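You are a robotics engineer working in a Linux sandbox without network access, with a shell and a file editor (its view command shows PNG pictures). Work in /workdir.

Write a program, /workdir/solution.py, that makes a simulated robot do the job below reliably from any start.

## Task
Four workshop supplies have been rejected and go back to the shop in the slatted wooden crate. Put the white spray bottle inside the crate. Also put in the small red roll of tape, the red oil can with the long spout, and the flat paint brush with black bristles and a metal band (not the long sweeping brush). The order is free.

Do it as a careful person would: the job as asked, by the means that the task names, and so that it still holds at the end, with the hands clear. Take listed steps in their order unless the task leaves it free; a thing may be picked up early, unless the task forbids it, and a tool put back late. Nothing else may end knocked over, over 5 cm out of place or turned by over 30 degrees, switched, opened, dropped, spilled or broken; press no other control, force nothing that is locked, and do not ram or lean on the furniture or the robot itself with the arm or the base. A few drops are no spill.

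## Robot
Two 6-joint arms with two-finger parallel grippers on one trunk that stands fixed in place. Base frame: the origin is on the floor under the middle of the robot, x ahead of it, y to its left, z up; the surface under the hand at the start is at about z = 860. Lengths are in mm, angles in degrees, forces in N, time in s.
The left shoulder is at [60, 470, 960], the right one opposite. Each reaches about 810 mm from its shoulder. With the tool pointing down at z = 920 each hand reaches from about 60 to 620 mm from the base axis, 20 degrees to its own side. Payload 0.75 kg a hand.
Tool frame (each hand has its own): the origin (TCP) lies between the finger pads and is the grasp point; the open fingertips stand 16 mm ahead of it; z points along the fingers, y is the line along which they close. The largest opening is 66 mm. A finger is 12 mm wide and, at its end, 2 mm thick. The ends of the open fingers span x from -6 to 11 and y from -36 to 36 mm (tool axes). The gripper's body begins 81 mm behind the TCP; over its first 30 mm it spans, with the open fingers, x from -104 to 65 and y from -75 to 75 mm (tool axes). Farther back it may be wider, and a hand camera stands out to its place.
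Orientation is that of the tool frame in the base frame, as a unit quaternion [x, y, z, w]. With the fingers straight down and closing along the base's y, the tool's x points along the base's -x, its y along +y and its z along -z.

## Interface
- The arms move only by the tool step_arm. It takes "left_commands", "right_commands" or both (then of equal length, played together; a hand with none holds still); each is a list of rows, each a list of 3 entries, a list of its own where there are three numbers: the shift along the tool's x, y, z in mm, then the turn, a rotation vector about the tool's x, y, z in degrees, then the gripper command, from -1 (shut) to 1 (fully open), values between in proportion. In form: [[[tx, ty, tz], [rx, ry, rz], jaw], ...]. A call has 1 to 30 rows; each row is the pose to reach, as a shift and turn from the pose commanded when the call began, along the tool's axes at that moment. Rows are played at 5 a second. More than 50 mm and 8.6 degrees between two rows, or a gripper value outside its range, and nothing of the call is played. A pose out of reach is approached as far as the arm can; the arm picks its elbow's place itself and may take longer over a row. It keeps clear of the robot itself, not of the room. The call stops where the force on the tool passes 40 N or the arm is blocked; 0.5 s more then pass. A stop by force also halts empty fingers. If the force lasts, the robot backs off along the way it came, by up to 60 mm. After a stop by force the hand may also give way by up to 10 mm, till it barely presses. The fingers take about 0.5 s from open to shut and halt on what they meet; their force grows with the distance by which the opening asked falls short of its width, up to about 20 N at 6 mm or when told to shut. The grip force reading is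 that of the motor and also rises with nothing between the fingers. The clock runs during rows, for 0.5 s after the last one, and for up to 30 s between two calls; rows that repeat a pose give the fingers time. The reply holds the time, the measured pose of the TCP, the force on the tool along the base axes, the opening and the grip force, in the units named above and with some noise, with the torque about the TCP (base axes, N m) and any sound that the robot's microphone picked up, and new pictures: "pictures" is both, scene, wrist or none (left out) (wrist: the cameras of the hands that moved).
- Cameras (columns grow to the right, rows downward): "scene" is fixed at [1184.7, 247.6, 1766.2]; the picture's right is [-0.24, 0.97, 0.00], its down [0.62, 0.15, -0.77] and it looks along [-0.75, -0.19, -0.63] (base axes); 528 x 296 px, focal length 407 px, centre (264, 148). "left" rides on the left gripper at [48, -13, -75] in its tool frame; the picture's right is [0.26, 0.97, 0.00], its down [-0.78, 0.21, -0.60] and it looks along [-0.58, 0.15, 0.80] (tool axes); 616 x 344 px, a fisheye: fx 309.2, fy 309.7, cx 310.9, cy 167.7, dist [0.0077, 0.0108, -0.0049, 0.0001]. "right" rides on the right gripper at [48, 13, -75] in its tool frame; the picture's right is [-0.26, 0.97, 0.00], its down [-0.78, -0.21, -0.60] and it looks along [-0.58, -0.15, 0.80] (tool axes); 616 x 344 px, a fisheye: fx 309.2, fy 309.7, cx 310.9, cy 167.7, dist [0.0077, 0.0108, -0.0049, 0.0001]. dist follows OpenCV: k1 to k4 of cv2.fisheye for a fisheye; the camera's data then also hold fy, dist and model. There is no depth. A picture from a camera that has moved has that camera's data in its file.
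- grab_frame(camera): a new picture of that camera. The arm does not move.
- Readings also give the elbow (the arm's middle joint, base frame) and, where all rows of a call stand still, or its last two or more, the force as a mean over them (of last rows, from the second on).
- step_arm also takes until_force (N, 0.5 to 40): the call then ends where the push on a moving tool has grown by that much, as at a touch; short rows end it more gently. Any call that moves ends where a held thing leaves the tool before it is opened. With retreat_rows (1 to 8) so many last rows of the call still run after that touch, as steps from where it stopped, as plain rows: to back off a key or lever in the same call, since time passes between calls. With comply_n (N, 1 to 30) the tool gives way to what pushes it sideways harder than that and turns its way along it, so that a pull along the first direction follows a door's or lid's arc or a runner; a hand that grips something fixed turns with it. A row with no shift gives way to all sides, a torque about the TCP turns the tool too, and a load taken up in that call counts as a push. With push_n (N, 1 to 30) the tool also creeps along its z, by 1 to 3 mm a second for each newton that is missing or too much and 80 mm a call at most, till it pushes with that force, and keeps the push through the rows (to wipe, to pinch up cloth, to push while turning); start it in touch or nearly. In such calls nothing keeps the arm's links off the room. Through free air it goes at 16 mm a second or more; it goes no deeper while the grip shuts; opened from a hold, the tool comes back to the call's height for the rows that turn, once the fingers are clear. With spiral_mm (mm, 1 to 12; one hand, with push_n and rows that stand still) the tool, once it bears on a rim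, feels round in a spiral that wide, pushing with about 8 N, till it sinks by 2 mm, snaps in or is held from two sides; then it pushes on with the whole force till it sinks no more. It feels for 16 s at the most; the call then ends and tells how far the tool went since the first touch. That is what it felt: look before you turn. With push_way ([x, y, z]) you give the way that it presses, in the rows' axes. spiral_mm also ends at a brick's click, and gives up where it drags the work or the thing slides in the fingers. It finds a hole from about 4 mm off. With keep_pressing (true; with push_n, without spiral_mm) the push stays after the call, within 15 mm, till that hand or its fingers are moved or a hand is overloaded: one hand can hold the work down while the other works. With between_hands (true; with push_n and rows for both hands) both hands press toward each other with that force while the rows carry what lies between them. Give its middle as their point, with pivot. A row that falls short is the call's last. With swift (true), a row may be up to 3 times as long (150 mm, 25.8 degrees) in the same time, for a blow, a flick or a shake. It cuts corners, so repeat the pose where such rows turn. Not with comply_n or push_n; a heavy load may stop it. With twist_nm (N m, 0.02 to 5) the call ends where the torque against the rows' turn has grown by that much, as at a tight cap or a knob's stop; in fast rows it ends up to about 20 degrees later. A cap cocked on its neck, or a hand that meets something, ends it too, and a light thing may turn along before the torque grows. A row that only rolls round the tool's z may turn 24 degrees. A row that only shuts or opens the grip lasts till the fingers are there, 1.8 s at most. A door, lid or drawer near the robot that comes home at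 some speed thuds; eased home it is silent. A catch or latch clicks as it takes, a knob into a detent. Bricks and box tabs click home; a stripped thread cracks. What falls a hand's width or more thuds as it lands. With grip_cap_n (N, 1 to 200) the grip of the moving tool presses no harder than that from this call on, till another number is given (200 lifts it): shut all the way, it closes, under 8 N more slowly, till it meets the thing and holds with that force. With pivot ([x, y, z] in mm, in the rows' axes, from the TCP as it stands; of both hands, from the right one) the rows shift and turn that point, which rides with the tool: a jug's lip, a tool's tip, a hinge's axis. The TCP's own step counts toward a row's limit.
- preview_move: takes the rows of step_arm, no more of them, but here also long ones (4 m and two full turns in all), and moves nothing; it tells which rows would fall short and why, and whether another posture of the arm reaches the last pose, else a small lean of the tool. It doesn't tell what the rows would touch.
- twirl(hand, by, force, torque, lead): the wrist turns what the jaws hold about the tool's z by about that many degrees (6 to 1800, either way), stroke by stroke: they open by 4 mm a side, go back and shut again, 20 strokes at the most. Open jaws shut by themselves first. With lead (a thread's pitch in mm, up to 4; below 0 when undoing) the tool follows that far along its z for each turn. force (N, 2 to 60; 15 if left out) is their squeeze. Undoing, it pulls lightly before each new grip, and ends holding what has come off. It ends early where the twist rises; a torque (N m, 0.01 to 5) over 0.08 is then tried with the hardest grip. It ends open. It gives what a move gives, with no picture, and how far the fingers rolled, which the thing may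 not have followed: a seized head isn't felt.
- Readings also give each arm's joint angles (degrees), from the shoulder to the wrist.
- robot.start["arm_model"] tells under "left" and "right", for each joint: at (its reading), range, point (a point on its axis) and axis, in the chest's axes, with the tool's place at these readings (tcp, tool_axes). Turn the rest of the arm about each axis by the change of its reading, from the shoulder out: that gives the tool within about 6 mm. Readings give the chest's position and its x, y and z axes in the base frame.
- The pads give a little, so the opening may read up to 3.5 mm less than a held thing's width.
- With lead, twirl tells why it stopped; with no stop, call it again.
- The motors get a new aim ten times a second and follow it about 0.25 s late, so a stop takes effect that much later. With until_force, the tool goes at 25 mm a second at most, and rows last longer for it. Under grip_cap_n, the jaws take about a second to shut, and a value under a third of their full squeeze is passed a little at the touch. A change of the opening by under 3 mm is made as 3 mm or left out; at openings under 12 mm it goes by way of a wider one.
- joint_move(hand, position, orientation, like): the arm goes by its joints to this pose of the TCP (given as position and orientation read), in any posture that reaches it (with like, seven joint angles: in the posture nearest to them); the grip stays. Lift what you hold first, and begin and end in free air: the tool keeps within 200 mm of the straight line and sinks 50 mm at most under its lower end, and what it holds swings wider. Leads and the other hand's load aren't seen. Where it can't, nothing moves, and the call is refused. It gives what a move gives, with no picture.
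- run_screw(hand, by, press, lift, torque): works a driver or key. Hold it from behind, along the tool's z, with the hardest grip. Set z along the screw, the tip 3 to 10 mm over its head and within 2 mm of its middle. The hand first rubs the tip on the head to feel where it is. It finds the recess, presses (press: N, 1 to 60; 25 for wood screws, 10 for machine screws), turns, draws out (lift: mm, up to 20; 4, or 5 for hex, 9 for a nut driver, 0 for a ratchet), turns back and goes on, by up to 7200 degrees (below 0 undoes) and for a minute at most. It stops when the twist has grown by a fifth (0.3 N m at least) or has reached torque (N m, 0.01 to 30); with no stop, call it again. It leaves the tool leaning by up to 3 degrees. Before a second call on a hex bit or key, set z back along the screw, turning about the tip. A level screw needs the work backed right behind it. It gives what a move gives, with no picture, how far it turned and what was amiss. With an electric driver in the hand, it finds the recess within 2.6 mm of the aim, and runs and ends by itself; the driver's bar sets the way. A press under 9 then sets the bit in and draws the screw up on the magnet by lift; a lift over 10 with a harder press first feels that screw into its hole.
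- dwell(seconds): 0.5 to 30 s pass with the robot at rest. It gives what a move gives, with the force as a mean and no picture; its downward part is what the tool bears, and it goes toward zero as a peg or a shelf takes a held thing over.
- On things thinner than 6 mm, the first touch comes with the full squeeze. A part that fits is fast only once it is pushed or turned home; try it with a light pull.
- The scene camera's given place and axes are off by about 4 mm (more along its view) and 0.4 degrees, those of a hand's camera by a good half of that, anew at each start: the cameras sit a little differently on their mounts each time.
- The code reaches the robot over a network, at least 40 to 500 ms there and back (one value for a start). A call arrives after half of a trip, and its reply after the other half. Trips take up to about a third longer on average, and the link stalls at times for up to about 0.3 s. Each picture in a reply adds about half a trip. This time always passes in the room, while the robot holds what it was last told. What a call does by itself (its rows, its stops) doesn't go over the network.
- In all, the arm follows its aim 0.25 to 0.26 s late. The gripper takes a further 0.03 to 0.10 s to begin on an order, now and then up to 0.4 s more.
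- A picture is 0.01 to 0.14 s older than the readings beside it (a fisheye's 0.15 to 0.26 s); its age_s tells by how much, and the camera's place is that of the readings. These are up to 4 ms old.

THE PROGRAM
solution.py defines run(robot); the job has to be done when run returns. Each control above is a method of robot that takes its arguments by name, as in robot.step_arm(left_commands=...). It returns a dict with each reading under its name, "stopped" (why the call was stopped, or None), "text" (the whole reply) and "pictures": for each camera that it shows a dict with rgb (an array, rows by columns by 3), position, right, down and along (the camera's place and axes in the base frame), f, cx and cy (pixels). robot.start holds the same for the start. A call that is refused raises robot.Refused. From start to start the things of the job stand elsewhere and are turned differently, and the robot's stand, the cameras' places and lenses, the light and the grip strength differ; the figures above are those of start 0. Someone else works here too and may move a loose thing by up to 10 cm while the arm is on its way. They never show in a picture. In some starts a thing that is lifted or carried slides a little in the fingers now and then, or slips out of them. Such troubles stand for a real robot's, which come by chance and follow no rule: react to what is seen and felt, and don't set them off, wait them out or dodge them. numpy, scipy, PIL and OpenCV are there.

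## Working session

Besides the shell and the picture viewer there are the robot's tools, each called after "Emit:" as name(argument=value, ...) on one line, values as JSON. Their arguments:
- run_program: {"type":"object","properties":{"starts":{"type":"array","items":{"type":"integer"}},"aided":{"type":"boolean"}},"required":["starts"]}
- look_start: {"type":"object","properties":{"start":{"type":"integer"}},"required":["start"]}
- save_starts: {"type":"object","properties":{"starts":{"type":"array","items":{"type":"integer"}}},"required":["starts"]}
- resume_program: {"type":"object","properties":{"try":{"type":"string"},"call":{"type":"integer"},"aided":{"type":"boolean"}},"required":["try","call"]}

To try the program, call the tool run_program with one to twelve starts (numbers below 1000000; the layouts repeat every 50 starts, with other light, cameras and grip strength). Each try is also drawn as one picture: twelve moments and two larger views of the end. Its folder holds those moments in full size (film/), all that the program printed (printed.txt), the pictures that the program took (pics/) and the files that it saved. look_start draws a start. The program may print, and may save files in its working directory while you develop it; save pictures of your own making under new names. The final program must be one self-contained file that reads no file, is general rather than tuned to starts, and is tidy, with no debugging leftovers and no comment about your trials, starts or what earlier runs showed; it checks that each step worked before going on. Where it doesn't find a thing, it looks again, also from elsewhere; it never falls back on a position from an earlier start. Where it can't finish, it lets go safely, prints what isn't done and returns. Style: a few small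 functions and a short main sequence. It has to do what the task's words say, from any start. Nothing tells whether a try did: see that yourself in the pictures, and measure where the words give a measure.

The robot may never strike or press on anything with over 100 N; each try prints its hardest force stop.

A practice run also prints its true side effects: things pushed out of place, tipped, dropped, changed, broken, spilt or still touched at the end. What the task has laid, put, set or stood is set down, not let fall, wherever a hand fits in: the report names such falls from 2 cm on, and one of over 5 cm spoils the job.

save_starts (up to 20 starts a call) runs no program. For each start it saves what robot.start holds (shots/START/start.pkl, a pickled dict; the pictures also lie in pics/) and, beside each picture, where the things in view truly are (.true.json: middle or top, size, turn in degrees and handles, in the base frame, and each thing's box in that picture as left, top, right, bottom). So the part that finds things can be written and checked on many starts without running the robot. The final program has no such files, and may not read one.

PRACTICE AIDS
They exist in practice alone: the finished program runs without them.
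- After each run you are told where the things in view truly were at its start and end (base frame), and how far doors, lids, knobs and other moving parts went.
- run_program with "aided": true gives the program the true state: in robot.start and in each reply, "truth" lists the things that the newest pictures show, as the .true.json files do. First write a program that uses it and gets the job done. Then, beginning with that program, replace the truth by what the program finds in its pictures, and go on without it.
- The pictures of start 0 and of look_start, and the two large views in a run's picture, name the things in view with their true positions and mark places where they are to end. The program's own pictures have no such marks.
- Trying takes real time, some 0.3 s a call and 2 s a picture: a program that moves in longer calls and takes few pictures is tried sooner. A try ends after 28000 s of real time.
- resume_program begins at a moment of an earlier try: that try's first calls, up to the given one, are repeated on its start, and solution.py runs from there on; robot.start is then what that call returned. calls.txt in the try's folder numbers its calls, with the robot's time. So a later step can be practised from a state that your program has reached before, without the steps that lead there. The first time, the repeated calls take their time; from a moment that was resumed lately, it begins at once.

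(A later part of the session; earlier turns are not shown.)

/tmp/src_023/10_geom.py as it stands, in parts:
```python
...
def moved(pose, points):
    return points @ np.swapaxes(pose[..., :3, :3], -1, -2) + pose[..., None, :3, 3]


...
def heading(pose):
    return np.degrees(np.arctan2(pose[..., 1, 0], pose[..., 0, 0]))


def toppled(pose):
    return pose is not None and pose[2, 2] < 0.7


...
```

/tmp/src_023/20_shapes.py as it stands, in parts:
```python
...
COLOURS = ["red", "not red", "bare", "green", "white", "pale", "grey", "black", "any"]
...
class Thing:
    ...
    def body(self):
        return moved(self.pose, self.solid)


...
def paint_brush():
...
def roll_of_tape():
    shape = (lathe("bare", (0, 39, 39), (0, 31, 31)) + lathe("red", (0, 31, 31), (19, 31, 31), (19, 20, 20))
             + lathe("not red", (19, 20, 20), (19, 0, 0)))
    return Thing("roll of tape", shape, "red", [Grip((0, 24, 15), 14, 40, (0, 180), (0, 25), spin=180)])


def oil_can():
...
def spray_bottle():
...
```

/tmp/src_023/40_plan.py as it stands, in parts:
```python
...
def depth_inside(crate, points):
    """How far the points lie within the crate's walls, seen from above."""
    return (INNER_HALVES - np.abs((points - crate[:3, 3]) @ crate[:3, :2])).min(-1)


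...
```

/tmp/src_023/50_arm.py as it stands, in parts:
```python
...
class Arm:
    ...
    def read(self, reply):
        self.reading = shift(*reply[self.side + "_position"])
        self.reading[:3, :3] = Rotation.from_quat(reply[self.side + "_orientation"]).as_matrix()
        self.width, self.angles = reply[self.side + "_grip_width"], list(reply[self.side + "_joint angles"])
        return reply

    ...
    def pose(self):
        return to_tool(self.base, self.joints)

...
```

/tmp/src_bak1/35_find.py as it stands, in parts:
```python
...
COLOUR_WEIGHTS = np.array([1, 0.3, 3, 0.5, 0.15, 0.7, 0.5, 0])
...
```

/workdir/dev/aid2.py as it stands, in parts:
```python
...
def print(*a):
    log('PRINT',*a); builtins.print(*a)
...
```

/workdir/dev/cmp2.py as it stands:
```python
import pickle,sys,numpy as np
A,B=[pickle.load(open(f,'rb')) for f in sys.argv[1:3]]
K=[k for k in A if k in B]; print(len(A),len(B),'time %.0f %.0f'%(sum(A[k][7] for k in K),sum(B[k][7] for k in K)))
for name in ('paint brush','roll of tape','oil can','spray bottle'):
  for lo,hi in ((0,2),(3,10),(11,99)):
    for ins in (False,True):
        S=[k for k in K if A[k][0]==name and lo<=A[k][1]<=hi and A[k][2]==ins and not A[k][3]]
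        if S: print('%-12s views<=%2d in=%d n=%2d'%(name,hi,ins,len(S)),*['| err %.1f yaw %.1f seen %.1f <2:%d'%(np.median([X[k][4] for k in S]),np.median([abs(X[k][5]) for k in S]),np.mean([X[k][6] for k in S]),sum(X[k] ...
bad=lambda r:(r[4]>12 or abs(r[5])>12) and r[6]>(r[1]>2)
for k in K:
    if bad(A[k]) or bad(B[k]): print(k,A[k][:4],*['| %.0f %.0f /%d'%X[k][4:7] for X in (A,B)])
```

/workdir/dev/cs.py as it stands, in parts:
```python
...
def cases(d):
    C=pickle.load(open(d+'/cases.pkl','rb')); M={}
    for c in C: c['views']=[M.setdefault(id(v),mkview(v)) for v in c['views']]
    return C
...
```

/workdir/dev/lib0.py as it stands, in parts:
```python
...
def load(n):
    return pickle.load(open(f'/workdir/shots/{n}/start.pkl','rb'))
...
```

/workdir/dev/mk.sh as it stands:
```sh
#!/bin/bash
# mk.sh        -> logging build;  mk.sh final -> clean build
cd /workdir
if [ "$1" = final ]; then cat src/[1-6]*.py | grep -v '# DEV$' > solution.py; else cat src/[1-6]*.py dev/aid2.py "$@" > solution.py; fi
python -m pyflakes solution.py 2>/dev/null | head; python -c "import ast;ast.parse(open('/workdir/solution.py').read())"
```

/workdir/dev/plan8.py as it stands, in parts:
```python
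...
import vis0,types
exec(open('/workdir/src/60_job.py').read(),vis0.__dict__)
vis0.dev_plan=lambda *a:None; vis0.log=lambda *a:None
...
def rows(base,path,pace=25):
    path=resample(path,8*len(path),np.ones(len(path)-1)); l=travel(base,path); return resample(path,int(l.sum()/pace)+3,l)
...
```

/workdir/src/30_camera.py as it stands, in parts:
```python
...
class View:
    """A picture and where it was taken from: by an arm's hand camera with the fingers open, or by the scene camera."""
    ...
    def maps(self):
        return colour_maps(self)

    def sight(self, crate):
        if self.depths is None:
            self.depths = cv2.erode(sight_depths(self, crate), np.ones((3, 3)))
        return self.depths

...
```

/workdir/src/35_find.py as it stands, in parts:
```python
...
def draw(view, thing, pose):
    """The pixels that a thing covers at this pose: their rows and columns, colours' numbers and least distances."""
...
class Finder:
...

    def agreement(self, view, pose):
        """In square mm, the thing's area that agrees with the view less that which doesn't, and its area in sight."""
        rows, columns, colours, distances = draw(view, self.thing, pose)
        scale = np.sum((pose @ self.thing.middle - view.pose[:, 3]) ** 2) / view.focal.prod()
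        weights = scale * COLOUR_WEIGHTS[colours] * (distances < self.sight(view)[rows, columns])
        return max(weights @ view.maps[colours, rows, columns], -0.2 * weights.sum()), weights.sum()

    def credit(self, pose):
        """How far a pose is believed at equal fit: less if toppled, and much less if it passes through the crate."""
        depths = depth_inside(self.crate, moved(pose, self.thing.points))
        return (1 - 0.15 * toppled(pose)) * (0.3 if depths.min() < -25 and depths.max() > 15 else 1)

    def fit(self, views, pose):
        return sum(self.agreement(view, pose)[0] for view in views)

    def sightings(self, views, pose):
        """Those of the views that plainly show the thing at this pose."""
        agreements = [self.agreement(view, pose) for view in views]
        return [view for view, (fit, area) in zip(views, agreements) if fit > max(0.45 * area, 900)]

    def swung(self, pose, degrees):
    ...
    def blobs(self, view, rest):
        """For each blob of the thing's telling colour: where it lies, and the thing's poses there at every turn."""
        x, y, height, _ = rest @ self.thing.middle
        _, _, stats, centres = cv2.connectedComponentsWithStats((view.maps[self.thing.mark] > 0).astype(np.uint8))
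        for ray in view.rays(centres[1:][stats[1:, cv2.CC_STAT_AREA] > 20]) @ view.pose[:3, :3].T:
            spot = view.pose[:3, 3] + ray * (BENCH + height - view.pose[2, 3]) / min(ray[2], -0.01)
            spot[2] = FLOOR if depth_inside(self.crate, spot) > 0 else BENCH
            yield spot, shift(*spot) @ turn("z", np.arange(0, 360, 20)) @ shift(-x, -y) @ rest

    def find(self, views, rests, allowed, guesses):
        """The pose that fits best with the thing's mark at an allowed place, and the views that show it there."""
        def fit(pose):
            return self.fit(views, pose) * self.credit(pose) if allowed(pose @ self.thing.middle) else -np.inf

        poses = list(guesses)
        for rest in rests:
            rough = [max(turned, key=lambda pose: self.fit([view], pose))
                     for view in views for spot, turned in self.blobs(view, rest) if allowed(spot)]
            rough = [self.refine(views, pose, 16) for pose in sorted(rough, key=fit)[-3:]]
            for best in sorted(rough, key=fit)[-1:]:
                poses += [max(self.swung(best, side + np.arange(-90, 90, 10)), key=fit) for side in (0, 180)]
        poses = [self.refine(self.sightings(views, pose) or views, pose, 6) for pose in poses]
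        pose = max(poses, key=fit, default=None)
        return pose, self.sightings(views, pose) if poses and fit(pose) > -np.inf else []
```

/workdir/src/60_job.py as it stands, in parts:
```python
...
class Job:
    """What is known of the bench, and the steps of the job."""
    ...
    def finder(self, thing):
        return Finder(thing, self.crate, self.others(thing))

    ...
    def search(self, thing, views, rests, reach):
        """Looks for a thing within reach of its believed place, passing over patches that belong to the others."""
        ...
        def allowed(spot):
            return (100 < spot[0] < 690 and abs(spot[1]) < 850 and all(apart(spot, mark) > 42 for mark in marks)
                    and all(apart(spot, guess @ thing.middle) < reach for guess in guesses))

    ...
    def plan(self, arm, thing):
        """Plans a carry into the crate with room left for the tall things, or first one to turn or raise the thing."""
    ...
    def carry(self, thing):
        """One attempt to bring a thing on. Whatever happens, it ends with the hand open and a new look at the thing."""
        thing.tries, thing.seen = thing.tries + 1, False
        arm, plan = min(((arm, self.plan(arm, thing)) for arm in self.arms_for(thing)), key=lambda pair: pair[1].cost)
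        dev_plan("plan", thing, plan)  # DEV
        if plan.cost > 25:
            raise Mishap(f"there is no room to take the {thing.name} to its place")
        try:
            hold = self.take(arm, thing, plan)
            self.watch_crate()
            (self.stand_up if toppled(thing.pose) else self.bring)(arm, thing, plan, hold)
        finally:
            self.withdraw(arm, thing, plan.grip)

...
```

```bash
cd /workdir && cat /tmp/r1.txt /tmp/r2.txt; python dev/cmp2.py /tmp/old.pkl /tmp/new.pkl | grep -v "'01\|'021"; for r in 110 107 101; do grep -v '^   #\|^F\|^M\|^S\|^C\|^skew\|^P ideal' runs/023_start$r/log.txt | grep -B6 -A9 "gaps \[.*\] \[.*[1-9]\.[0-9]*\]\|gaps \[-\?[0-5], " | cut -c1-150 | tail -22; echo; done
```

```text
371 371 time 1130 1483
paint brush  views<= 2 in=0 n=18 | err 3.0 yaw 0.5 seen 1.9 <2:2 | err 2.9 yaw 0.5 seen 2.0 <2:0
paint brush  views<= 2 in=1 n= 4 | err 70.0 yaw 83.9 seen 0.5 <2:4 | err 12.8 yaw 5.6 seen 0.2 <2:4
paint brush  views<=10 in=0 n= 2 | err 3.8 yaw 0.5 seen 5.0 <2:0 | err 3.9 yaw 0.3 seen 5.0 <2:0
paint brush  views<=10 in=1 n=10 | err 3.5 yaw 1.1 seen 3.6 <2:0 | err 3.8 yaw 0.5 seen 3.5 <2:2
paint brush  views<=99 in=0 n=28 | err 3.8 yaw 0.3 seen 9.8 <2:0 | err 3.8 yaw 0.3 seen 10.2 <2:0
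paint brush  views<=99 in=1 n= 8 | err 8.8 yaw 10.5 seen 5.2 <2:0 | err 4.0 yaw 0.7 seen 6.1 <2:1
roll of tape views<= 2 in=0 n=16 | err 1.3 yaw 0.0 seen 1.8 <2:3 | err 1.4 yaw 0.0 seen 1.8 <2:3
roll of tape views<=10 in=0 n= 1 | err 0.6 yaw 0.0 seen 4.0 <2:0 | err 0.9 yaw 0.0 seen 4.0 <2:0
roll of tape views<=10 in=1 n= 7 | err 1.1 yaw 0.0 seen 3.6 <2:0 | err 1.1 yaw 0.0 seen 3.7 <2:0
roll of tape views<=99 in=0 n=28 | err 1.6 yaw 0.0 seen 7.3 <2:0 | err 1.6 yaw 0.0 seen 7.4 <2:0
roll of tape views<=99 in=1 n= 8 | err 1.5 yaw 0.0 seen 5.0 <2:0 | err 1.5 yaw 0.0 seen 5.6 <2:0
oil can      views<= 2 in=0 n=52 | err 3.6 yaw 1.2 seen 1.3 <2:34 | err 3.0 yaw 0.9 seen 1.4 <2:31
oil can      views<=10 in=0 n=13 | err 2.6 yaw 1.0 seen 4.1 <2:0 | err 2.5 yaw 1.0 seen 4.4 <2:0
oil can      views<=10 in=1 n=14 | err 4.5 yaw 1.1 seen 2.6 <2:5 | err 3.6 yaw 0.8 seen 3.7 <2:0
oil can      views<=99 in=0 n=15 | err 1.5 yaw 0.8 seen 8.9 <2:0 | err 1.4 yaw 0.4 seen 9.5 <2:0
oil can      views<=99 in=1 n=15 | err 2.3 yaw 0.7 seen 6.5 <2:0 | err 1.6 yaw 0.4 seen 9.2 <2:0
spray bottle views<= 2 in=0 n=36 | err 2.9 yaw 2.6 seen 1.2 <2:27 | err 2.9 yaw 2.7 seen 1.2 <2:27
spray bottle views<=10 in=0 n= 3 | err 4.0 yaw 1.2 seen 4.3 <2:0 | err 3.8 yaw 1.0 seen 4.3 <2:0
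spray bottle views<=10 in=1 n=10 | err 7.9 yaw 3.3 seen 2.8 <2:1 | err 7.5 yaw 3.9 seen 3.0 <2:1
spray bottle views<=99 in=0 n=25 | err 1.9 yaw 1.2 seen 8.8 <2:0 | err 1.8 yaw 1.5 seen 9.0 <2:0
spray bottle views<=99 in=1 n= 1 | err 13.1 yaw 1.3 seen 5.0 <2:0 | err 13.1 yaw 1.3 seen 5.0 <2:0
('023_start105', 16) ('spray bottle', 23, True, False) | 13 -1 /5 | 13 -1 /5
('023_start107', 19) ('spray bottle', 5, True, False) | 30 -5 /2 | 13 -4 /4
('023_start109', 10) ('oil can', 2, False, False) | 9 -13 /1 | 5 -5 /0
('023_start109', 15) ('paint brush', 23, True, False) | 167 168 /5 | 5 0 /2
('023_start109', 18) ('paint brush', 5, True, False) | 169 172 /3 | 7 -4 /0
('023_start109', 19) ('paint brush', 2, True, False) | 127 -167 /1 | 7 -3 /0
('023_start109', 20) ('paint brush', 5, True, False) | 184 174 /3 | 122 165 /1
('023_start109', 21) ('paint brush', 2, True, False) | 11 -1 /0 | 103 172 /1
('023_start109', 22) ('paint brush', 2, True, False) | 171 -169 /1 | 13 -7 /0
('023_start109', 23) ('paint brush', 5, True, False) | 176 173 /3 | 214 -140 /2
('023_start109', 26) ('paint brush', 23, True, False) | 187 -177 /4 | 5 1 /1
('023_start109', 30) ('paint brush', 23, True, False) | 175 178 /5 | 163 125 /4
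('023_start109', 34) ('spray bottle', 5, True, False) | 35 -14 /2 | 36 -16 /2
T paint brush [364.0, 157.0, 1166.0] 154.0 7 [1148.0, 1184.0]
T paint brush [405.0, 24.0, 1157.0] 178.0 34 [1116.0, 1198.0]
T paint brush [391.0, -8.0, 925.0] 136.0 8 [901.0, 949.0]
T paint brush [393.0, -9.0, 892.0] 137.0 8 [867.0, 917.0]
T paint brush [393.0, -10.0, 880.0] 137.0 0 [872.0, 889.0]
--
P option spray bottle 2 cost 0.57 gaps [49. 89. 96. 87. 30. inf] strain 0 [ 1.4 48.2  0.  -0.7 -0.7  0.4  0.   0. ] spot [ 363.1 -111.6] -124
P option spray bottle 0 cost 0.71 gaps [30. 87. 46. 16. 86. 19. inf] strain 1 [ 0.4 55.   0.  -0.4 -0.8 -0.3  0.   0. ] spot [ 406.4 -124.2] 137
gaps [38, 38, 38] [0.02, 0.02, 0.02]
gaps [30, 30, 30] [0.07, 0.08, 0.07]
gaps [21, 21, 21] [0.14, 0.14, 0.16]
P plan spray bottle 1 cost 0.48 gaps [13. 44. 54. 35. 62. 37. inf] strain 0 [ 0.7 45.  10.5 -0.6 -0.7  0.7  0.   0. ] spot [ 377.8 -119.7] -11
gaps [-7, -7, -7] [2.01, 2.01, 2.01]
gaps [38, 38, 38] [0.02, 0.02, 0.02]
T spray bottle [343.0, -301.0, 1000.0] -98.0 7 [860.0, 1139.0]
T spray bottle [387.0, -243.0, 1249.0] -67.0 6 [1109.0, 1388.0]
T spray bottle [292.0, -161.0, 1272.0] -25.0 4 [1133.0, 1411.0]
T spray bottle [379.0, -108.0, 1009.0] 0.0 6 [869.0, 1149.0]
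T spray bottle [380.0, -105.0, 1009.0] -1.0 8 [869.0, 1149.0]
T spray bottle [388.0, -122.0, 1007.0] 2.0 0 [872.0, 1142.0]
gaps [15, 15, 15] [0.23, 0.23, 0.23]
PRINT The paint brush is in the crate.

T oil can [526.0, -98.0, 965.0] 135.0 2 [869.0, 1061.0]
T oil can [524.0, -95.0, 965.0] 135.0 0 [872.0, 1058.0]
gaps [19, 19, 19] [0.27, 0.27, 0.27]
P option spray bottle 0 cost 0.65 gaps [17. 47. 42. 36. 62. 19. inf] strain 1 [ 0.9 55.3  0.   0.9  0.2  0.4  0.   0. ] spot [602.7 -60.8] -126
P option spray bottle 1 cost 0.69 gaps [18. 84. 44. 34. 80. 25. inf] strain 1 [ 1.5 50.7 11.5  0.9  0.1  0.3  0.   0. ] spot [605.1 -76.2] 116
P option spray bottle 2 cost 0.79 gaps [41. 71. 85. 77. 23. inf] strain 1 [ 1.7 59.9  0.   0.6 -0.9  0.1  0.   0. ] spot [ 566.  -171.4] -172
gaps [3, -10, -26] [0.8, 2.77, 13.44]
gaps [4, 7, -28] [0.73, 0.62, 15.84]
gaps [-25, -32, -28] [11.61, 24.7, 17.04]
P plan spray bottle 1 cost 0.69 gaps [18. 84. 44. 34. 80. 25. inf] strain 1 [ 1.5 50.7 11.5  0.9  0.1  0.3  0.   0. ] spot [605.1 -76.2] 116
gaps [15, 15, 15] [0.22, 0.22, 0.22]
T spray bottle [284.0, -356.0, 996.0] 160.0 3 [860.0, 1132.0]
gaps [0, -1, -30] [1.1, 1.17, 19.19]
T spray bottle [281.0, -359.0, 1031.0] 161.0 2 [894.0, 1167.0]
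T spray bottle [449.0, -257.0, 1271.0] 149.0 0 [1136.0, 1406.0]
T spray bottle [356.0, -134.0, 1306.0] 145.0 1 [1170.0, 1441.0]
T spray bottle [575.0, -40.0, 1109.0] 125.0 1 [973.0, 1245.0]
T spray bottle [602.0, -89.0, 1029.0] 118.0 3 [893.0, 1166.0]
T spray bottle [611.0, -84.0, 1007.0] 118.0 1 [872.0, 1143.0]
T spray bottle [611.0, -88.0, 1007.0] 124.0 2 [871.0, 1144.0]
T spray bottle [607.0, -89.0, 1007.0] 125.0 0 [872.0, 1142.0]
gaps [20, 17, 20] [0.13, 0.18, 0.13]

T insulating tape [343.0, -147.0, 882.0] 177.0 0 [872.0, 891.0]
gaps [20, 20, 20] [0.13, 0.13, 0.13]
P option oil can 2 cost 2.13 gaps [ 3. 22.  9. 47. 16. 21.] strain 2 [ 0.6 36.7  0.  -0.2  0.9 -0.1  0.   0. ] spot [430.2  -9.5] 171
P option oil can 1 cost 2.27 gaps [10. 37. 17. 57. 19.  0.] strain 3 [  0.7  45.  -12.    0.2   0.2  -0.4   0.    0. ] spot [498.6 -79.1] 142
gaps [11, 11, 11] [0.39, 0.4, 0.39]
--
T oil can [417.0, 139.0, 1212.0] 161.0 1 [1118.0, 1306.0]
T oil can [352.0, 30.0, 1276.0] 124.0 13 [1164.0, 1387.0]
T oil can [455.0, -45.0, 1031.0] 165.0 5 [932.0, 1130.0]
T oil can [452.0, -2.0, 989.0] 172.0 9 [882.0, 1096.0]
T oil can [458.0, -7.0, 970.0] 172.0 7 [866.0, 1074.0]
T oil can [447.0, -4.0, 965.0] 172.0 0 [872.0, 1058.0]
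gaps [5, 5, 5] [0.65, 0.64, 0.64]
P option spray bottle 1 cost 0.17 gaps [47. 48. 79. 52. 72. 43. inf] strain 0 [ 1.1 64.8 -9.6  0.4 -0.1  0.1  0.   0. ] spot [ 530.  -101.8] 109
P plan spray bottle 1 cost 0.17 gaps [47. 48. 79. 52. 72. 43. inf] strain 0 [ 1.1 64.8 -9.6  0.4 -0.1  0.1  0.   0. ] spot [ 530.  -101.8] 109
gaps [20, 20, 20] [0.13, 0.13, 0.13]
gaps [37, 37, 37] [0.02, 0.02, 0.02]
T spray bottle [339.0, -323.0, 1032.0] 143.0 0 [897.0, 1167.0]
T spray bottle [419.0, -245.0, 1296.0] 133.0 0 [1161.0, 1432.0]
T spray bottle [372.0, -200.0, 1312.0] 139.0 1 [1176.0, 1447.0]
T spray bottle [528.0, -95.0, 1033.0] 113.0 1 [897.0, 1168.0]
T spray bottle [531.0, -99.0, 1007.0] 114.0 0 [872.0, 1142.0]
```

```bash
cd /workdir && cat > dev/cs2.py <<'E'
import sys,glob,pickle,time,os
for f in sorted(glob.glob('/workdir/src/[1-6]*.py')): exec(compile(''.join(l for l in open(f) if not l.endswith('# DEV\n')),f,'exec'))
np.set_printoptions(precision=1,suppress=True,linewidth=200)
def mkview(d):
    v=View.__new__(View); v.__dict__.update(d); v.depths=None; v.arm=None if d['cam']=='scene' else True; return v
def case(C,i):
    c=C[i]; job=Job.__new__(Job); job.things=[paint_brush(),roll_of_tape(),oil_can(),spray_bottle()]; job.crate=c['crate']
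    for o in job.things: o.pose=c['true'].get(o.name)
    t=[o for o in job.things if o.name==c['name']][0]; t.pose=c['believed']
    return job,t,[mkview(v) for v in c['views']],c
def crop(F,v,P,size=200,line=True,map=None):
    r,k,c,dist=draw(v,F.thing,P); ok=dist<F.sight(v)[r,k]
    if ok.sum()<20: return np.zeros((size,size,3),np.uint8)
    h=max(np.ptp(r),np.ptp(k))/2+8; m=np.array([k.min()+k.max(),r.min()+r.max()])/2; s=size/2/h
    rgb=v.rgb if map is None else np.uint8(127+127*np.dstack([v.maps[COLOURS.index(x)] for x in map]).astype(float))
    A=np.array([[s,0,size/2-s*m[0]],[0,s,size/2-s*m[1]]]); im=cv2.warpAffine(rgb,A,(size,size),flags=cv2.INTER_CUBIC)
    L=np.zeros(v.rgb.shape[:2],np.uint8); L[r[ok],k[ok]]=c[ok]+1; L=cv2.warpAffine(L,A,(size,size),flags=cv2.INTER_NEAREST)
    if line: im[cv2.morphologyEx(L,cv2.MORPH_GRADIENT,np.ones((2,2)))>0]=(0,255,255)
    f,a=F.agreement(v,P); cv2.putText(im,'%.2f/%d'%(f/max(a,1),a/100),(2,12),0,.45,(255,255,0),1); return im
E
cat > dev/u2.py <<'E'
from cs2 import *
C=pickle.load(open('/workdir/runs/023_start109/cases.pkl','rb')); rows=[]
job,t,V,c=case(C,30); F=job.finder(t); G=c['true'][t.name]
P,S=job.search(t,V,t.rests,np.inf); print(P[:3,3],heading(P),F.credit(P),F.fit(V,P),F.fit(V,G))
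W=sorted(V,key=lambda v:-F.agreement(v,G)[1])[:8]
rows.append(np.hstack([crop(F,v,G,170) for v in W])); rows.append(np.hstack([crop(F,v,G,170,map=('red','grey','black')) for v in W]))
W=sorted(V,key=lambda v:-F.agreement(v,P)[0])[:8]
rows.append(np.hstack([crop(F,v,P,170) for v in W]))
cv2.imwrite('/workdir/view/a.png',np.vstack(rows)[...,::-1])
E
cd dev; OMP_NUM_THREADS=1 python u2.py
```

```text
[208.1  62.8 872. ] 146.528324170756 0.3 12532.12498322877 7983.434459119957
```

View /workdir/view/a.png

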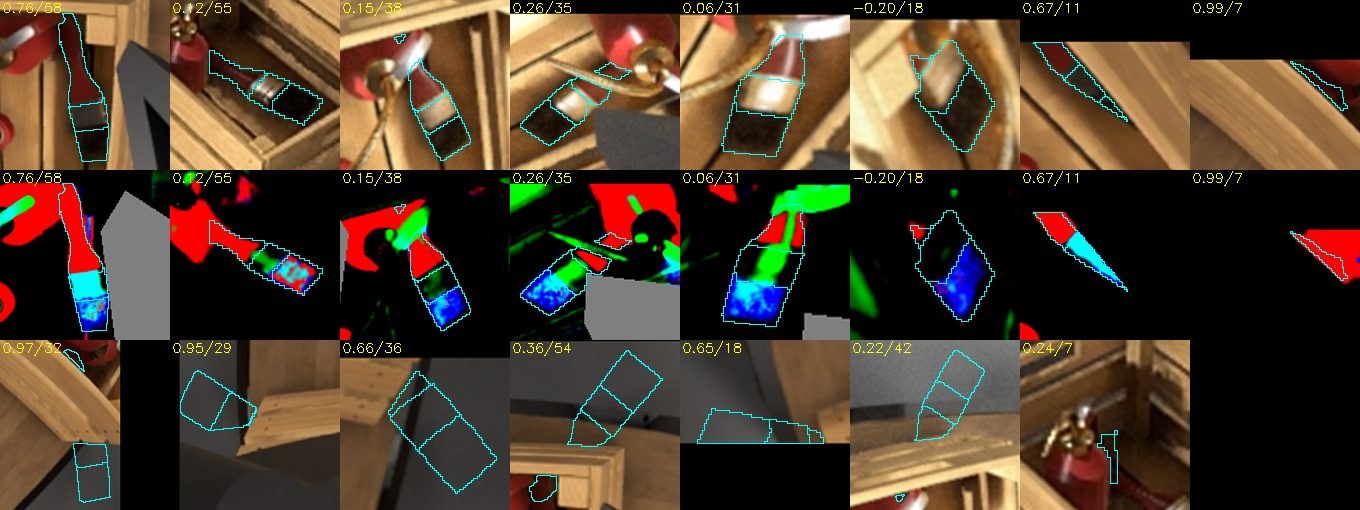

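```bash
cd /workdir && python - <<'E'
def edit(p,*pairs):
    s=open(p).read()
    for a,b in pairs:
        assert s.count(a)==1,(p,a,s.count(a))
        s=s.replace(a,b)
    open(p,'w').write(s)
edit('src/35_find.py',
('''    def credit(self, pose):
        """How far a pose is believed at equal fit: less if toppled, and much less if it passes through the crate."""
        depths = depth_inside(self.crate, moved(pose, self.thing.points))
        return (1 - 0.15 * toppled(pose)) * (0.3 if depths.min() < -25 and depths.max() > 15 else 1)
''','''    def through_wall(self, pose):
        depths = depth_inside(self.crate, moved(pose, self.thing.points))
        return depths.min() < -25 and depths.max() > 15
'''),
('''        def fit(pose):
            return self.fit(views, pose) * self.credit(pose) if allowed(pose @ self.thing.middle) else -np.inf
''','''        def fit(pose):
            credit = (1 - 0.15 * toppled(pose)) * (1 - 0.7 * self.through_wall(pose))
            return self.fit(views, pose) * credit if allowed(pose @ self.thing.middle) else -np.inf
'''),
('''        return pose, self.sightings(views, pose) if poses and fit(pose) > -np.inf else []
''','''        possible = poses and allowed(pose @ self.thing.middle) and not self.through_wall(pose)
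        return pose, self.sightings(views, pose) if possible else []
'''),
('''        _, _, stats, centres = cv2.connectedComponentsWithStats((view.maps[self.thing.mark] > 0).astype(np.uint8))
''','''        unclaimed = self.sight(view) == view.sight(self.crate)
        _, _, stats, centres = cv2.connectedComponentsWithStats(np.uint8(unclaimed & (view.maps[self.thing.mark] > 0)))
'''))
E
grep -h '^P plan' runs/01[4-9]_*/log.txt runs/02*/log.txt | awk '{for(i=1;i<NF;i++) if($i=="cost") c=$(i+1); if(c>2.5) print}' | cut -c1-110 | sed 's/  */ /g'
cat > dev/u3.py <<'E'
# clutter: old against new
import sys,glob,pickle,time
def load(src):
    G={}
    for f in sorted(glob.glob(src+'/[1-6]*.py')): exec(compile(''.join(l for l in open(f) if not l.endswith('# DEV\n')),f,'exec'),G)
    return G
import numpy as np,cv2
A,B=load('/tmp/src_023'),load('/workdir/src'); ims=[]
for d in sys.argv[1:]:
    C=pickle.load(open(d+'/cases.pkl','rb')); c=C[0]; im=np.zeros((330,760,3),np.uint8)
    for ch,G in ((0,A),(1,B)):
        V=[]
        for v in c['views'][:-1]:
            w=G['View'].__new__(G['View']); w.__dict__.update(v); w.depths=None; w.arm=True; V.append(w)
        T=[G[n]() for n in ('paint_brush','roll_of_tape','oil_can','spray_bottle')]
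        for t in T: t.pose=[x['found'] for x in C[:4] if x['name']==t.name][0]
        t0=time.time(); P=G['find_clutter'](V,c['crate'],[t.body() for t in T]); print(d[-8:],len(P),(P[:,2]>890).sum(),'%.0f s'%(time.time()-t0))
        for x,y,z in P: im[int((x-100)/2)-1:int((x-100)/2)+2,max(int(y/2+380)-1,0):int(y/2+380)+2,ch]=255
    for t in T:
        for x,y,z in t.body(): im[int((x-100)/2),int(y/2+380),2]=255
    cv2.polylines(im,[np.int32((A['moved'](c['crate'],np.array([(200,150,0),(200,-150,0),(-200,-150,0),(-200,150,0)]))[:,1::-1]+(760,-100))/2)],True,(255,255,255)); ims.append(im)
cv2.imwrite('/workdir/view/a.png',np.vstack([np.hstack(ims[i:i+2]) for i in range(0,len(ims),2)])[...,::-1])
E
export OMP_NUM_THREADS=1; (python dev/reg2.py src /tmp/new2.pkl runs/023_start109 runs/023_start107 > /tmp/r2.txt 2>&1) & python dev/u3.py runs/023_start10[15679] runs/023_start110; wait; cat /tmp/r2.txt; python dev/cmp2.py /tmp/new.pkl /tmp/new2.pkl | grep "^(\|time"
```

```text
P plan oil can 3 cost 16.74 gaps [ 56. 75. -18. -15. 88. 87. -14. 22. 82. 86. 0. inf] strain 3 [ 0.
P plan oil can 3 cost 52.59 gaps [66. 85. -8. 35. 85. 84. 36. 51. 68. 86. -2. inf] strain 245 [ 0.3 90. 86.7 
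P plan oil can 3 cost 46.44 gaps [60. 84. 17. 33. 82. 79. 46. 80. 93. 89. 13. inf] strain 229 [ 0.7 90. 96.3 
P plan oil can 3 cost 59.35 gaps [83. 89. 19. 21. 90. 89. 91. 96. 95. 92. 20. inf] strain 294 [ 0.6 90. 58.7 
P plan spray bottle 2 cost 30.77 gaps [85. 83. 34. 73. 90. 90. 75. 95. 93. 89. 64. inf] strain 153 [ 1.5 -55.
P plan spray bottle 1 cost 90.18 gaps [ 84. 85. -4. 2. 87. 87. 43. 93. 95. 90. 875. inf] strain 438
P plan spray bottle 1 cost 192.61 gaps [ 85. 87. -46. -30. 88. 88. 21. 93. 95. 92. 852. inf] strain 59
P plan spray bottle 2 cost 175.35 gaps [ 86. 84. -21. 8. 90. 89. 5. 41. 76. 80. 705. inf] strain 82
P plan spray bottle 1 cost 24.91 gaps [ 75. 77. -30. -15. 95. 95. 46. 92. 86. 81. 30. inf] strain 0 [
P plan spray bottle 2 cost 15.24 gaps [ 74. 91. -25. -8. 90. 89. 39. 80. 93. 87. 12. inf] strain 2 [
P plan spray bottle 1 cost 109.25 gaps [ 87. 87. -48. -48. 83. 80. 45. 93. 96. 90. 53. inf] strain 0 
P plan spray bottle 2 cost 4.10 gaps [ 88. 89. -13. 28. 89. 88. 38. 84. 87. 89. 30. inf] strain 1 [ 
P plan spray bottle 2 cost 93.44 gaps [ 78. 84. -45. -36. 95. 96. 47. 80. 83. 85. -2. inf] strain 3 [
P plan spray bottle 2 cost 4.17 gaps [76. 86. -5. 8. 91. 88. 41. 81. 85. 87. 50. inf] strain 10 [ 1.5 -89.1 
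P plan spray bottle 1 cost 109.31 gaps [ 95. 95. -63. -63. 68. 64. 32. 72. 91. 93. 68. inf] strain 0 
P plan oil can 0 cost 5.48 gaps [-4. 18. -4. 19. 10. inf] strain 9 [ 0.8 17.8 30. -0.2 0.7 0.1 0. 0. ] s
P plan oil can 2 cost 4.07 gaps [ 2. -0. 76. 75. -0. inf] strain 5 [ 0.3 -18.8 0. -1. 0.2 0.8 0. 
P plan paint brush 0 cost 2.73 gaps [ 4. 7. 68. 19. 23. 0.] strain 1 [ 0.3 7.9 0. -0.5 0.3 -0.4 13.9 -8.
P plan oil can 2 cost 19.43 gaps [-0. -8. 43. 59. -5. 0.] strain 67 [ 0.5 -20. 0. -1. 0.3 0.8 0.
P plan oil can 2 cost 6.64 gaps [87. 85. 42. 59. 42. 44. 95. inf] strain 32 [ 0.4 -19.8 0. -1. 1. -0
P plan oil can 2 cost 3.16 gaps [ 4. 7. 47. 47. 12. 0.] strain 2 [ 0.5 36.1 0. -0.9 0.1 -0.6 0. 0. ] s
P plan spray bottle 2 cost 6.21 gaps [70. 95. -3. 57. 61. 58. 78. 84. 89. 93. 37. inf] strain 23 [ 0.6 -90. 
P plan spray bottle 1 cost 8.28 gaps [84. 87. -3. 57. 61. 58. 90. 91. 91. 89. 38. inf] strain 33 [ 1.3 90. 0
P plan oil can 2 cost 2.51 gaps [ 5. 16. 33. 52. 18. 0.] strain 2 [ 0.1 34.5 0. -0.2 0.8 -0.2 0. 0. ] s
P plan paint brush 0 cost 13.28 gaps [ 26. -13. 27. 29. -10. 30. 7. inf] strain 0 [ 1.8 25.8 0. -0.7 -
P plan paint brush 0 cost 18.84 gaps [ 26. -20. 28. 30. -11. 31. 6. inf] strain 0 [ 1.7 25.1 0. -0.6 -
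P plan paint brush 0 cost 14.72 gaps [ 21. -15. 40. -12. 28. 38.] strain 0 [ 1.3 19.4 0. -0.1 -0. 0.5 1
P plan paint brush 0 cost 25.68 gaps [ 48. -22. 47. 57. -19. 58. 9. inf] strain 0 [ 1.4 19.7 0. -1. -
P plan paint brush 0 cost 39.34 gaps [ 15. -26. 32. -26. 28. inf] strain 0 [ 1.8 22.5 0. -0.2 0. 0.5 
start101 6908 1699 9 s
start101 7024 1758 9 s
start105 9592 566 8 s
start105 9664 611 9 s
start106 9233 935 8 s
start106 9379 946 10 s
start107 6445 1633 9 s
start107 6533 1601 10 s
start109 7424 1702 9 s
start109 7513 1729 9 s
start110 6960 1161 8 s
start110 6972 1174 9 s
371 55 time 216 233
('023_start107', 19) ('spray bottle', 5, True, False) | 13 -4 /4 | 13 -4 /4
('023_start109', 18) ('paint brush', 5, True, False) | 7 -4 /0 | 213 -139 /2
('023_start109', 20) ('paint brush', 5, True, False) | 122 165 /1 | 215 -139 /2
('023_start109', 21) ('paint brush', 2, True, False) | 103 172 /1 | 97 174 /0
('023_start109', 23) ('paint brush', 5, True, False) | 214 -140 /2 | 214 -140 /2
('023_start109', 26) ('paint brush', 23, True, False) | 5 1 /1 | 207 71 /4
('023_start109', 30) ('paint brush', 23, True, False) | 163 125 /4 | 4 0 /1
('023_start109', 34) ('spray bottle', 5, True, False) | 36 -16 /2 | 36 -16 /0
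```

View /workdir/view/a.png

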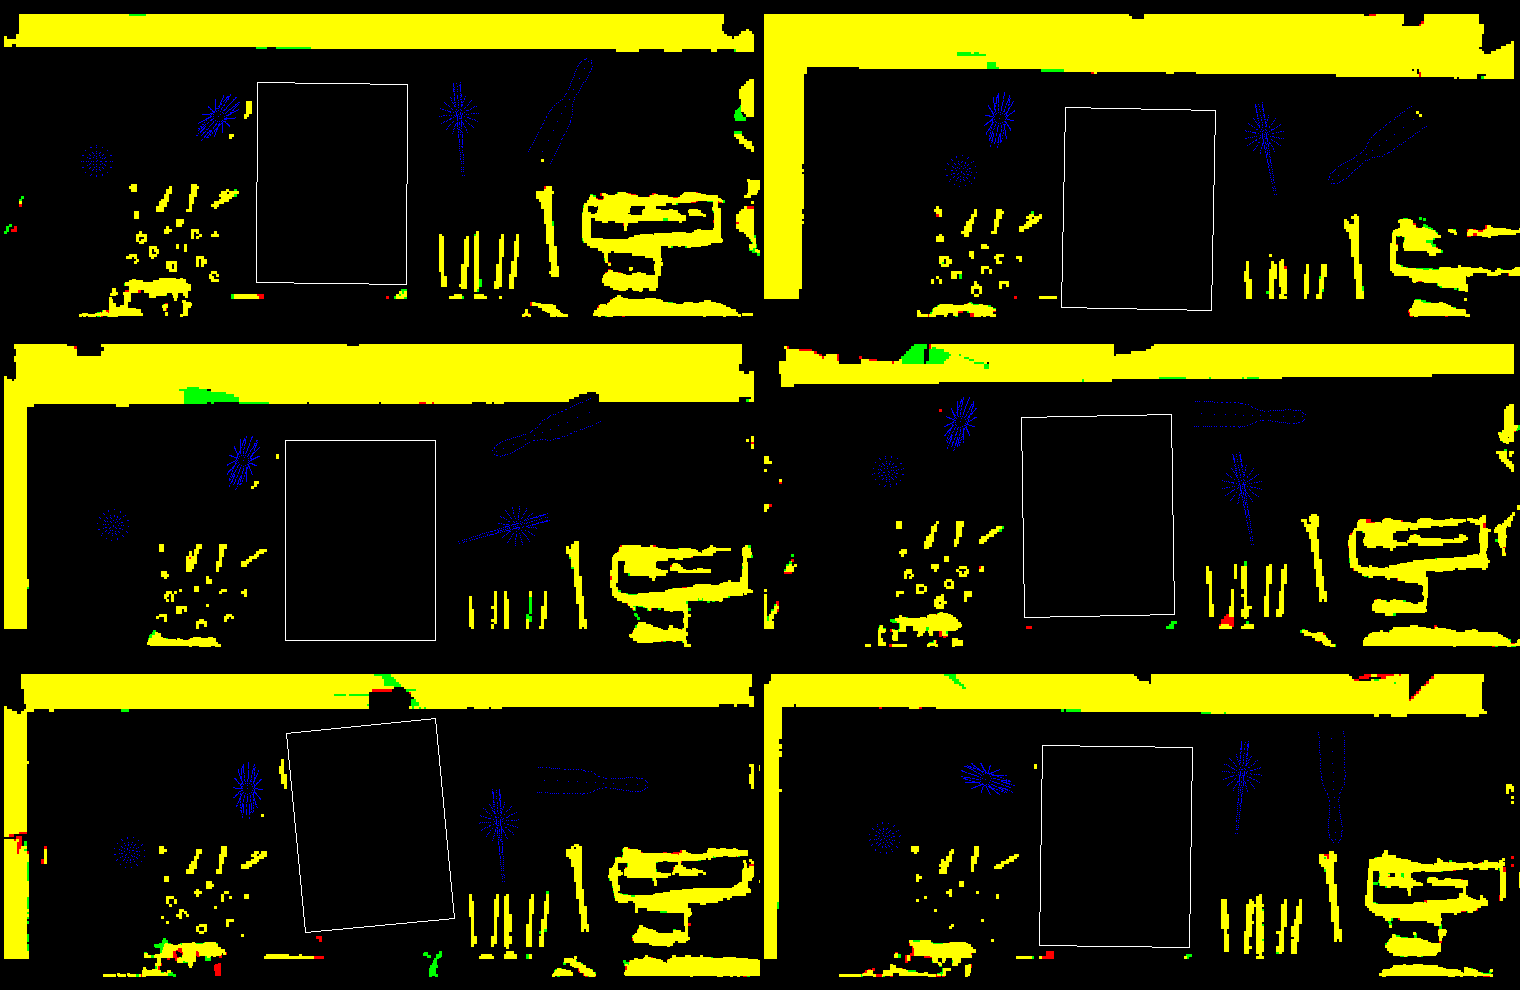

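```bash
cd /workdir && python - <<'E'
def edit(p,*pairs):
    s=open(p).read()
    for a,b in pairs:
        assert s.count(a)==1,(p,a,s.count(a))
        s=s.replace(a,b)
    open(p,'w').write(s)
edit('src/35_find.py',
('def agreement(self, view, pose):','def agreement(self, view, pose, worths=COLOUR_WEIGHTS):'),
('scale * COLOUR_WEIGHTS[colours]','scale * worths[colours]'),
('''        """Those of the views that plainly show the thing at this pose."""
        agreements = [self.agreement(view, pose) for view in views]
        return [view for view, (fit, area) in zip(views, agreements) if fit > max(0.45 * area, 900)]
''','''        """Those of the views that plainly show the thing at this pose, its telling colour included."""
        mark_only = np.eye(len(COLOURS))[self.thing.mark]
        agreements = [(view, *self.agreement(view, pose), self.agreement(view, pose, mark_only)[0]) for view in views]
        return [view for view, fit, area, mark in agreements if fit > max(0.45 * area, 900) and mark > 40]
'''))
edit('src/60_job.py',('if plan.cost > 25:','if plan.cost > 12:'))
E
cat > dev/u4.py <<'E'
from cs2 import *
R={}
for d in sys.argv[1:]:
    C=pickle.load(open(d+'/cases.pkl','rb'))
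    for i in range(len(C)):
        job,t,V,c=case(C,i); P=c['found']; G=c['true'].get(t.name)
        if P is None or G is None or np.hypot(*(P-G)[:2,3])>15: continue
        F=job.finder(t); V=[v for v in V if len(draw(v,t,P)[0])>30]
        for v in V:
            f,a=F.agreement(v,P)
            if a>1000: R.setdefault((t.name,bool(P[2,3]>866)),[]).append((f/a,f,F.agreement(v,P,np.eye(9)[t.mark])[0]))
for k,v in sorted(R.items()):
    v=np.array(v); s=v[(v[:,0]>.45)&(v[:,1]>900)]; print(k,len(v),len(s),'mark pct',np.percentile(s[:,2],[0,1,3,10,50]).round(),'share pct',(100*np.percentile(v[:,0],[5,10,25,50,75])).round())
E
cd dev; export OMP_NUM_THREADS=1; python u4.py ../runs/023_start10[15679] ../runs/023_start110 ../runs/021_start32 & (cd ..; python dev/reg2.py src /tmp/new2.pkl runs/023_start109; python dev/cmp2.py /tmp/new.pkl /tmp/new2.pkl | grep "^(\|time"); wait
```

```text
371 35 time 142 147
('023_start109', 21) ('paint brush', 2, True, False) | 103 172 /1 | 97 174 /0
('023_start109', 23) ('paint brush', 5, True, False) | 214 -140 /2 | 203 -162 /0
('023_start109', 30) ('paint brush', 23, True, False) | 163 125 /4 | 4 0 /1
('023_start109', 34) ('spray bottle', 5, True, False) | 36 -16 /2 | 36 -16 /0
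('oil can', False) 108 101 mark pct [ 191.  193.  706. 1032. 4368.] share pct [58. 68. 81. 86. 89.]
('oil can', True) 95 89 mark pct [ 555.  613.  707. 1023. 5010.] share pct [52. 66. 75. 84. 89.]
('paint brush', False) 120 119 mark pct [  -1.    1.  295.  943. 2426.] share pct [58. 64. 77. 86. 93.]
('paint brush', True) 83 69 mark pct [  -3.   20.   63.  548. 1475.] share pct [36. 40. 55. 65. 80.]
('roll of tape', False) 86 83 mark pct [ 743.  760.  853. 1372. 2020.] share pct [59. 69. 82. 86. 89.]
('roll of tape', True) 70 70 mark pct [ 508.  609.  716.  983. 1657.] share pct [73. 75. 80. 86. 88.]
('spray bottle', False) 178 149 mark pct [-40. -14.   0.  91. 627.] share pct [28. 41. 54. 65. 73.]
('spray bottle', True) 33 20 mark pct [-19. -15.  -8.  28. 878.] share pct [ 2. 11. 18. 55. 70.]
```

```bash
cd /workdir && python - <<'E'
def edit(p,*pairs):
    s=open(p).read()
    for a,b in pairs:
        assert s.count(a)==1,(p,a,s.count(a))
        s=s.replace(a,b)
    open(p,'w').write(s)
edit('src/35_find.py',
('''        """Those of the views that plainly show the thing at this pose, its telling colour included."""
        mark_only = np.eye(len(COLOURS))[self.thing.mark]
        agreements = [(view, *self.agreement(view, pose), self.agreement(view, pose, mark_only)[0]) for view in views]
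        return [view for view, fit, area, mark in agreements if fit > max(0.45 * area, 900) and mark > 40]
''','''        """Those of the views that plainly show the thing at this pose. None count unless its telling colour shows."""
        mark_only = np.eye(len(COLOURS))[self.thing.mark]
        if sum(self.agreement(view, pose, mark_only)[0] for view in views) < 100:
            return []
        agreements = [self.agreement(view, pose) for view in views]
        return [view for view, (fit, area) in zip(views, agreements) if fit > max(0.45 * area, 900)]
'''))
E
export OMP_NUM_THREADS=1; python dev/reg2.py src /tmp/a1.pkl runs/023_start109 runs/023_start105 runs/023_start110 runs/015_start9 & python dev/reg2.py src /tmp/a2.pkl runs/023_start101 runs/023_start107 runs/015_start8 runs/021_start32; wait; python - <<'E'
import pickle
A=pickle.load(open('/tmp/new.pkl','rb')); B={**pickle.load(open('/tmp/a1.pkl','rb')),**pickle.load(open('/tmp/a2.pkl','rb'))}
print(len(B))
for k in B:
    a,b=A[k],B[k]
    if min(a[6],2)!=min(b[6],2) or abs(a[4]-b[4])>5: print(k,a[:4],'| %.0f %.0f /%d'%a[4:7],'| %.0f %.0f /%d'%b[4:7])
E
```

```text
197
('023_start109', 18) ('paint brush', 5, True, False) | 7 -4 /0 | 201 -162 /0
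('023_start109', 20) ('paint brush', 5, True, False) | 122 165 /1 | 202 -161 /0
('023_start109', 21) ('paint brush', 2, True, False) | 103 172 /1 | 97 174 /0
('023_start109', 23) ('paint brush', 5, True, False) | 214 -140 /2 | 203 -162 /0
('023_start109', 26) ('paint brush', 23, True, False) | 5 1 /1 | 241 -116 /0
('023_start109', 30) ('paint brush', 23, True, False) | 163 125 /4 | 4 0 /1
('023_start109', 34) ('spray bottle', 5, True, False) | 36 -16 /2 | 36 -16 /0
('015_start9', 17) ('spray bottle', 2, False, True) | 888 0 /1 | 888 0 /0
```

```bash
cd /workdir && dev/mk.sh; grep -n '.\{121,\}' src/*.py | grep -v 'DEV$'
```

```text
(no output)
```

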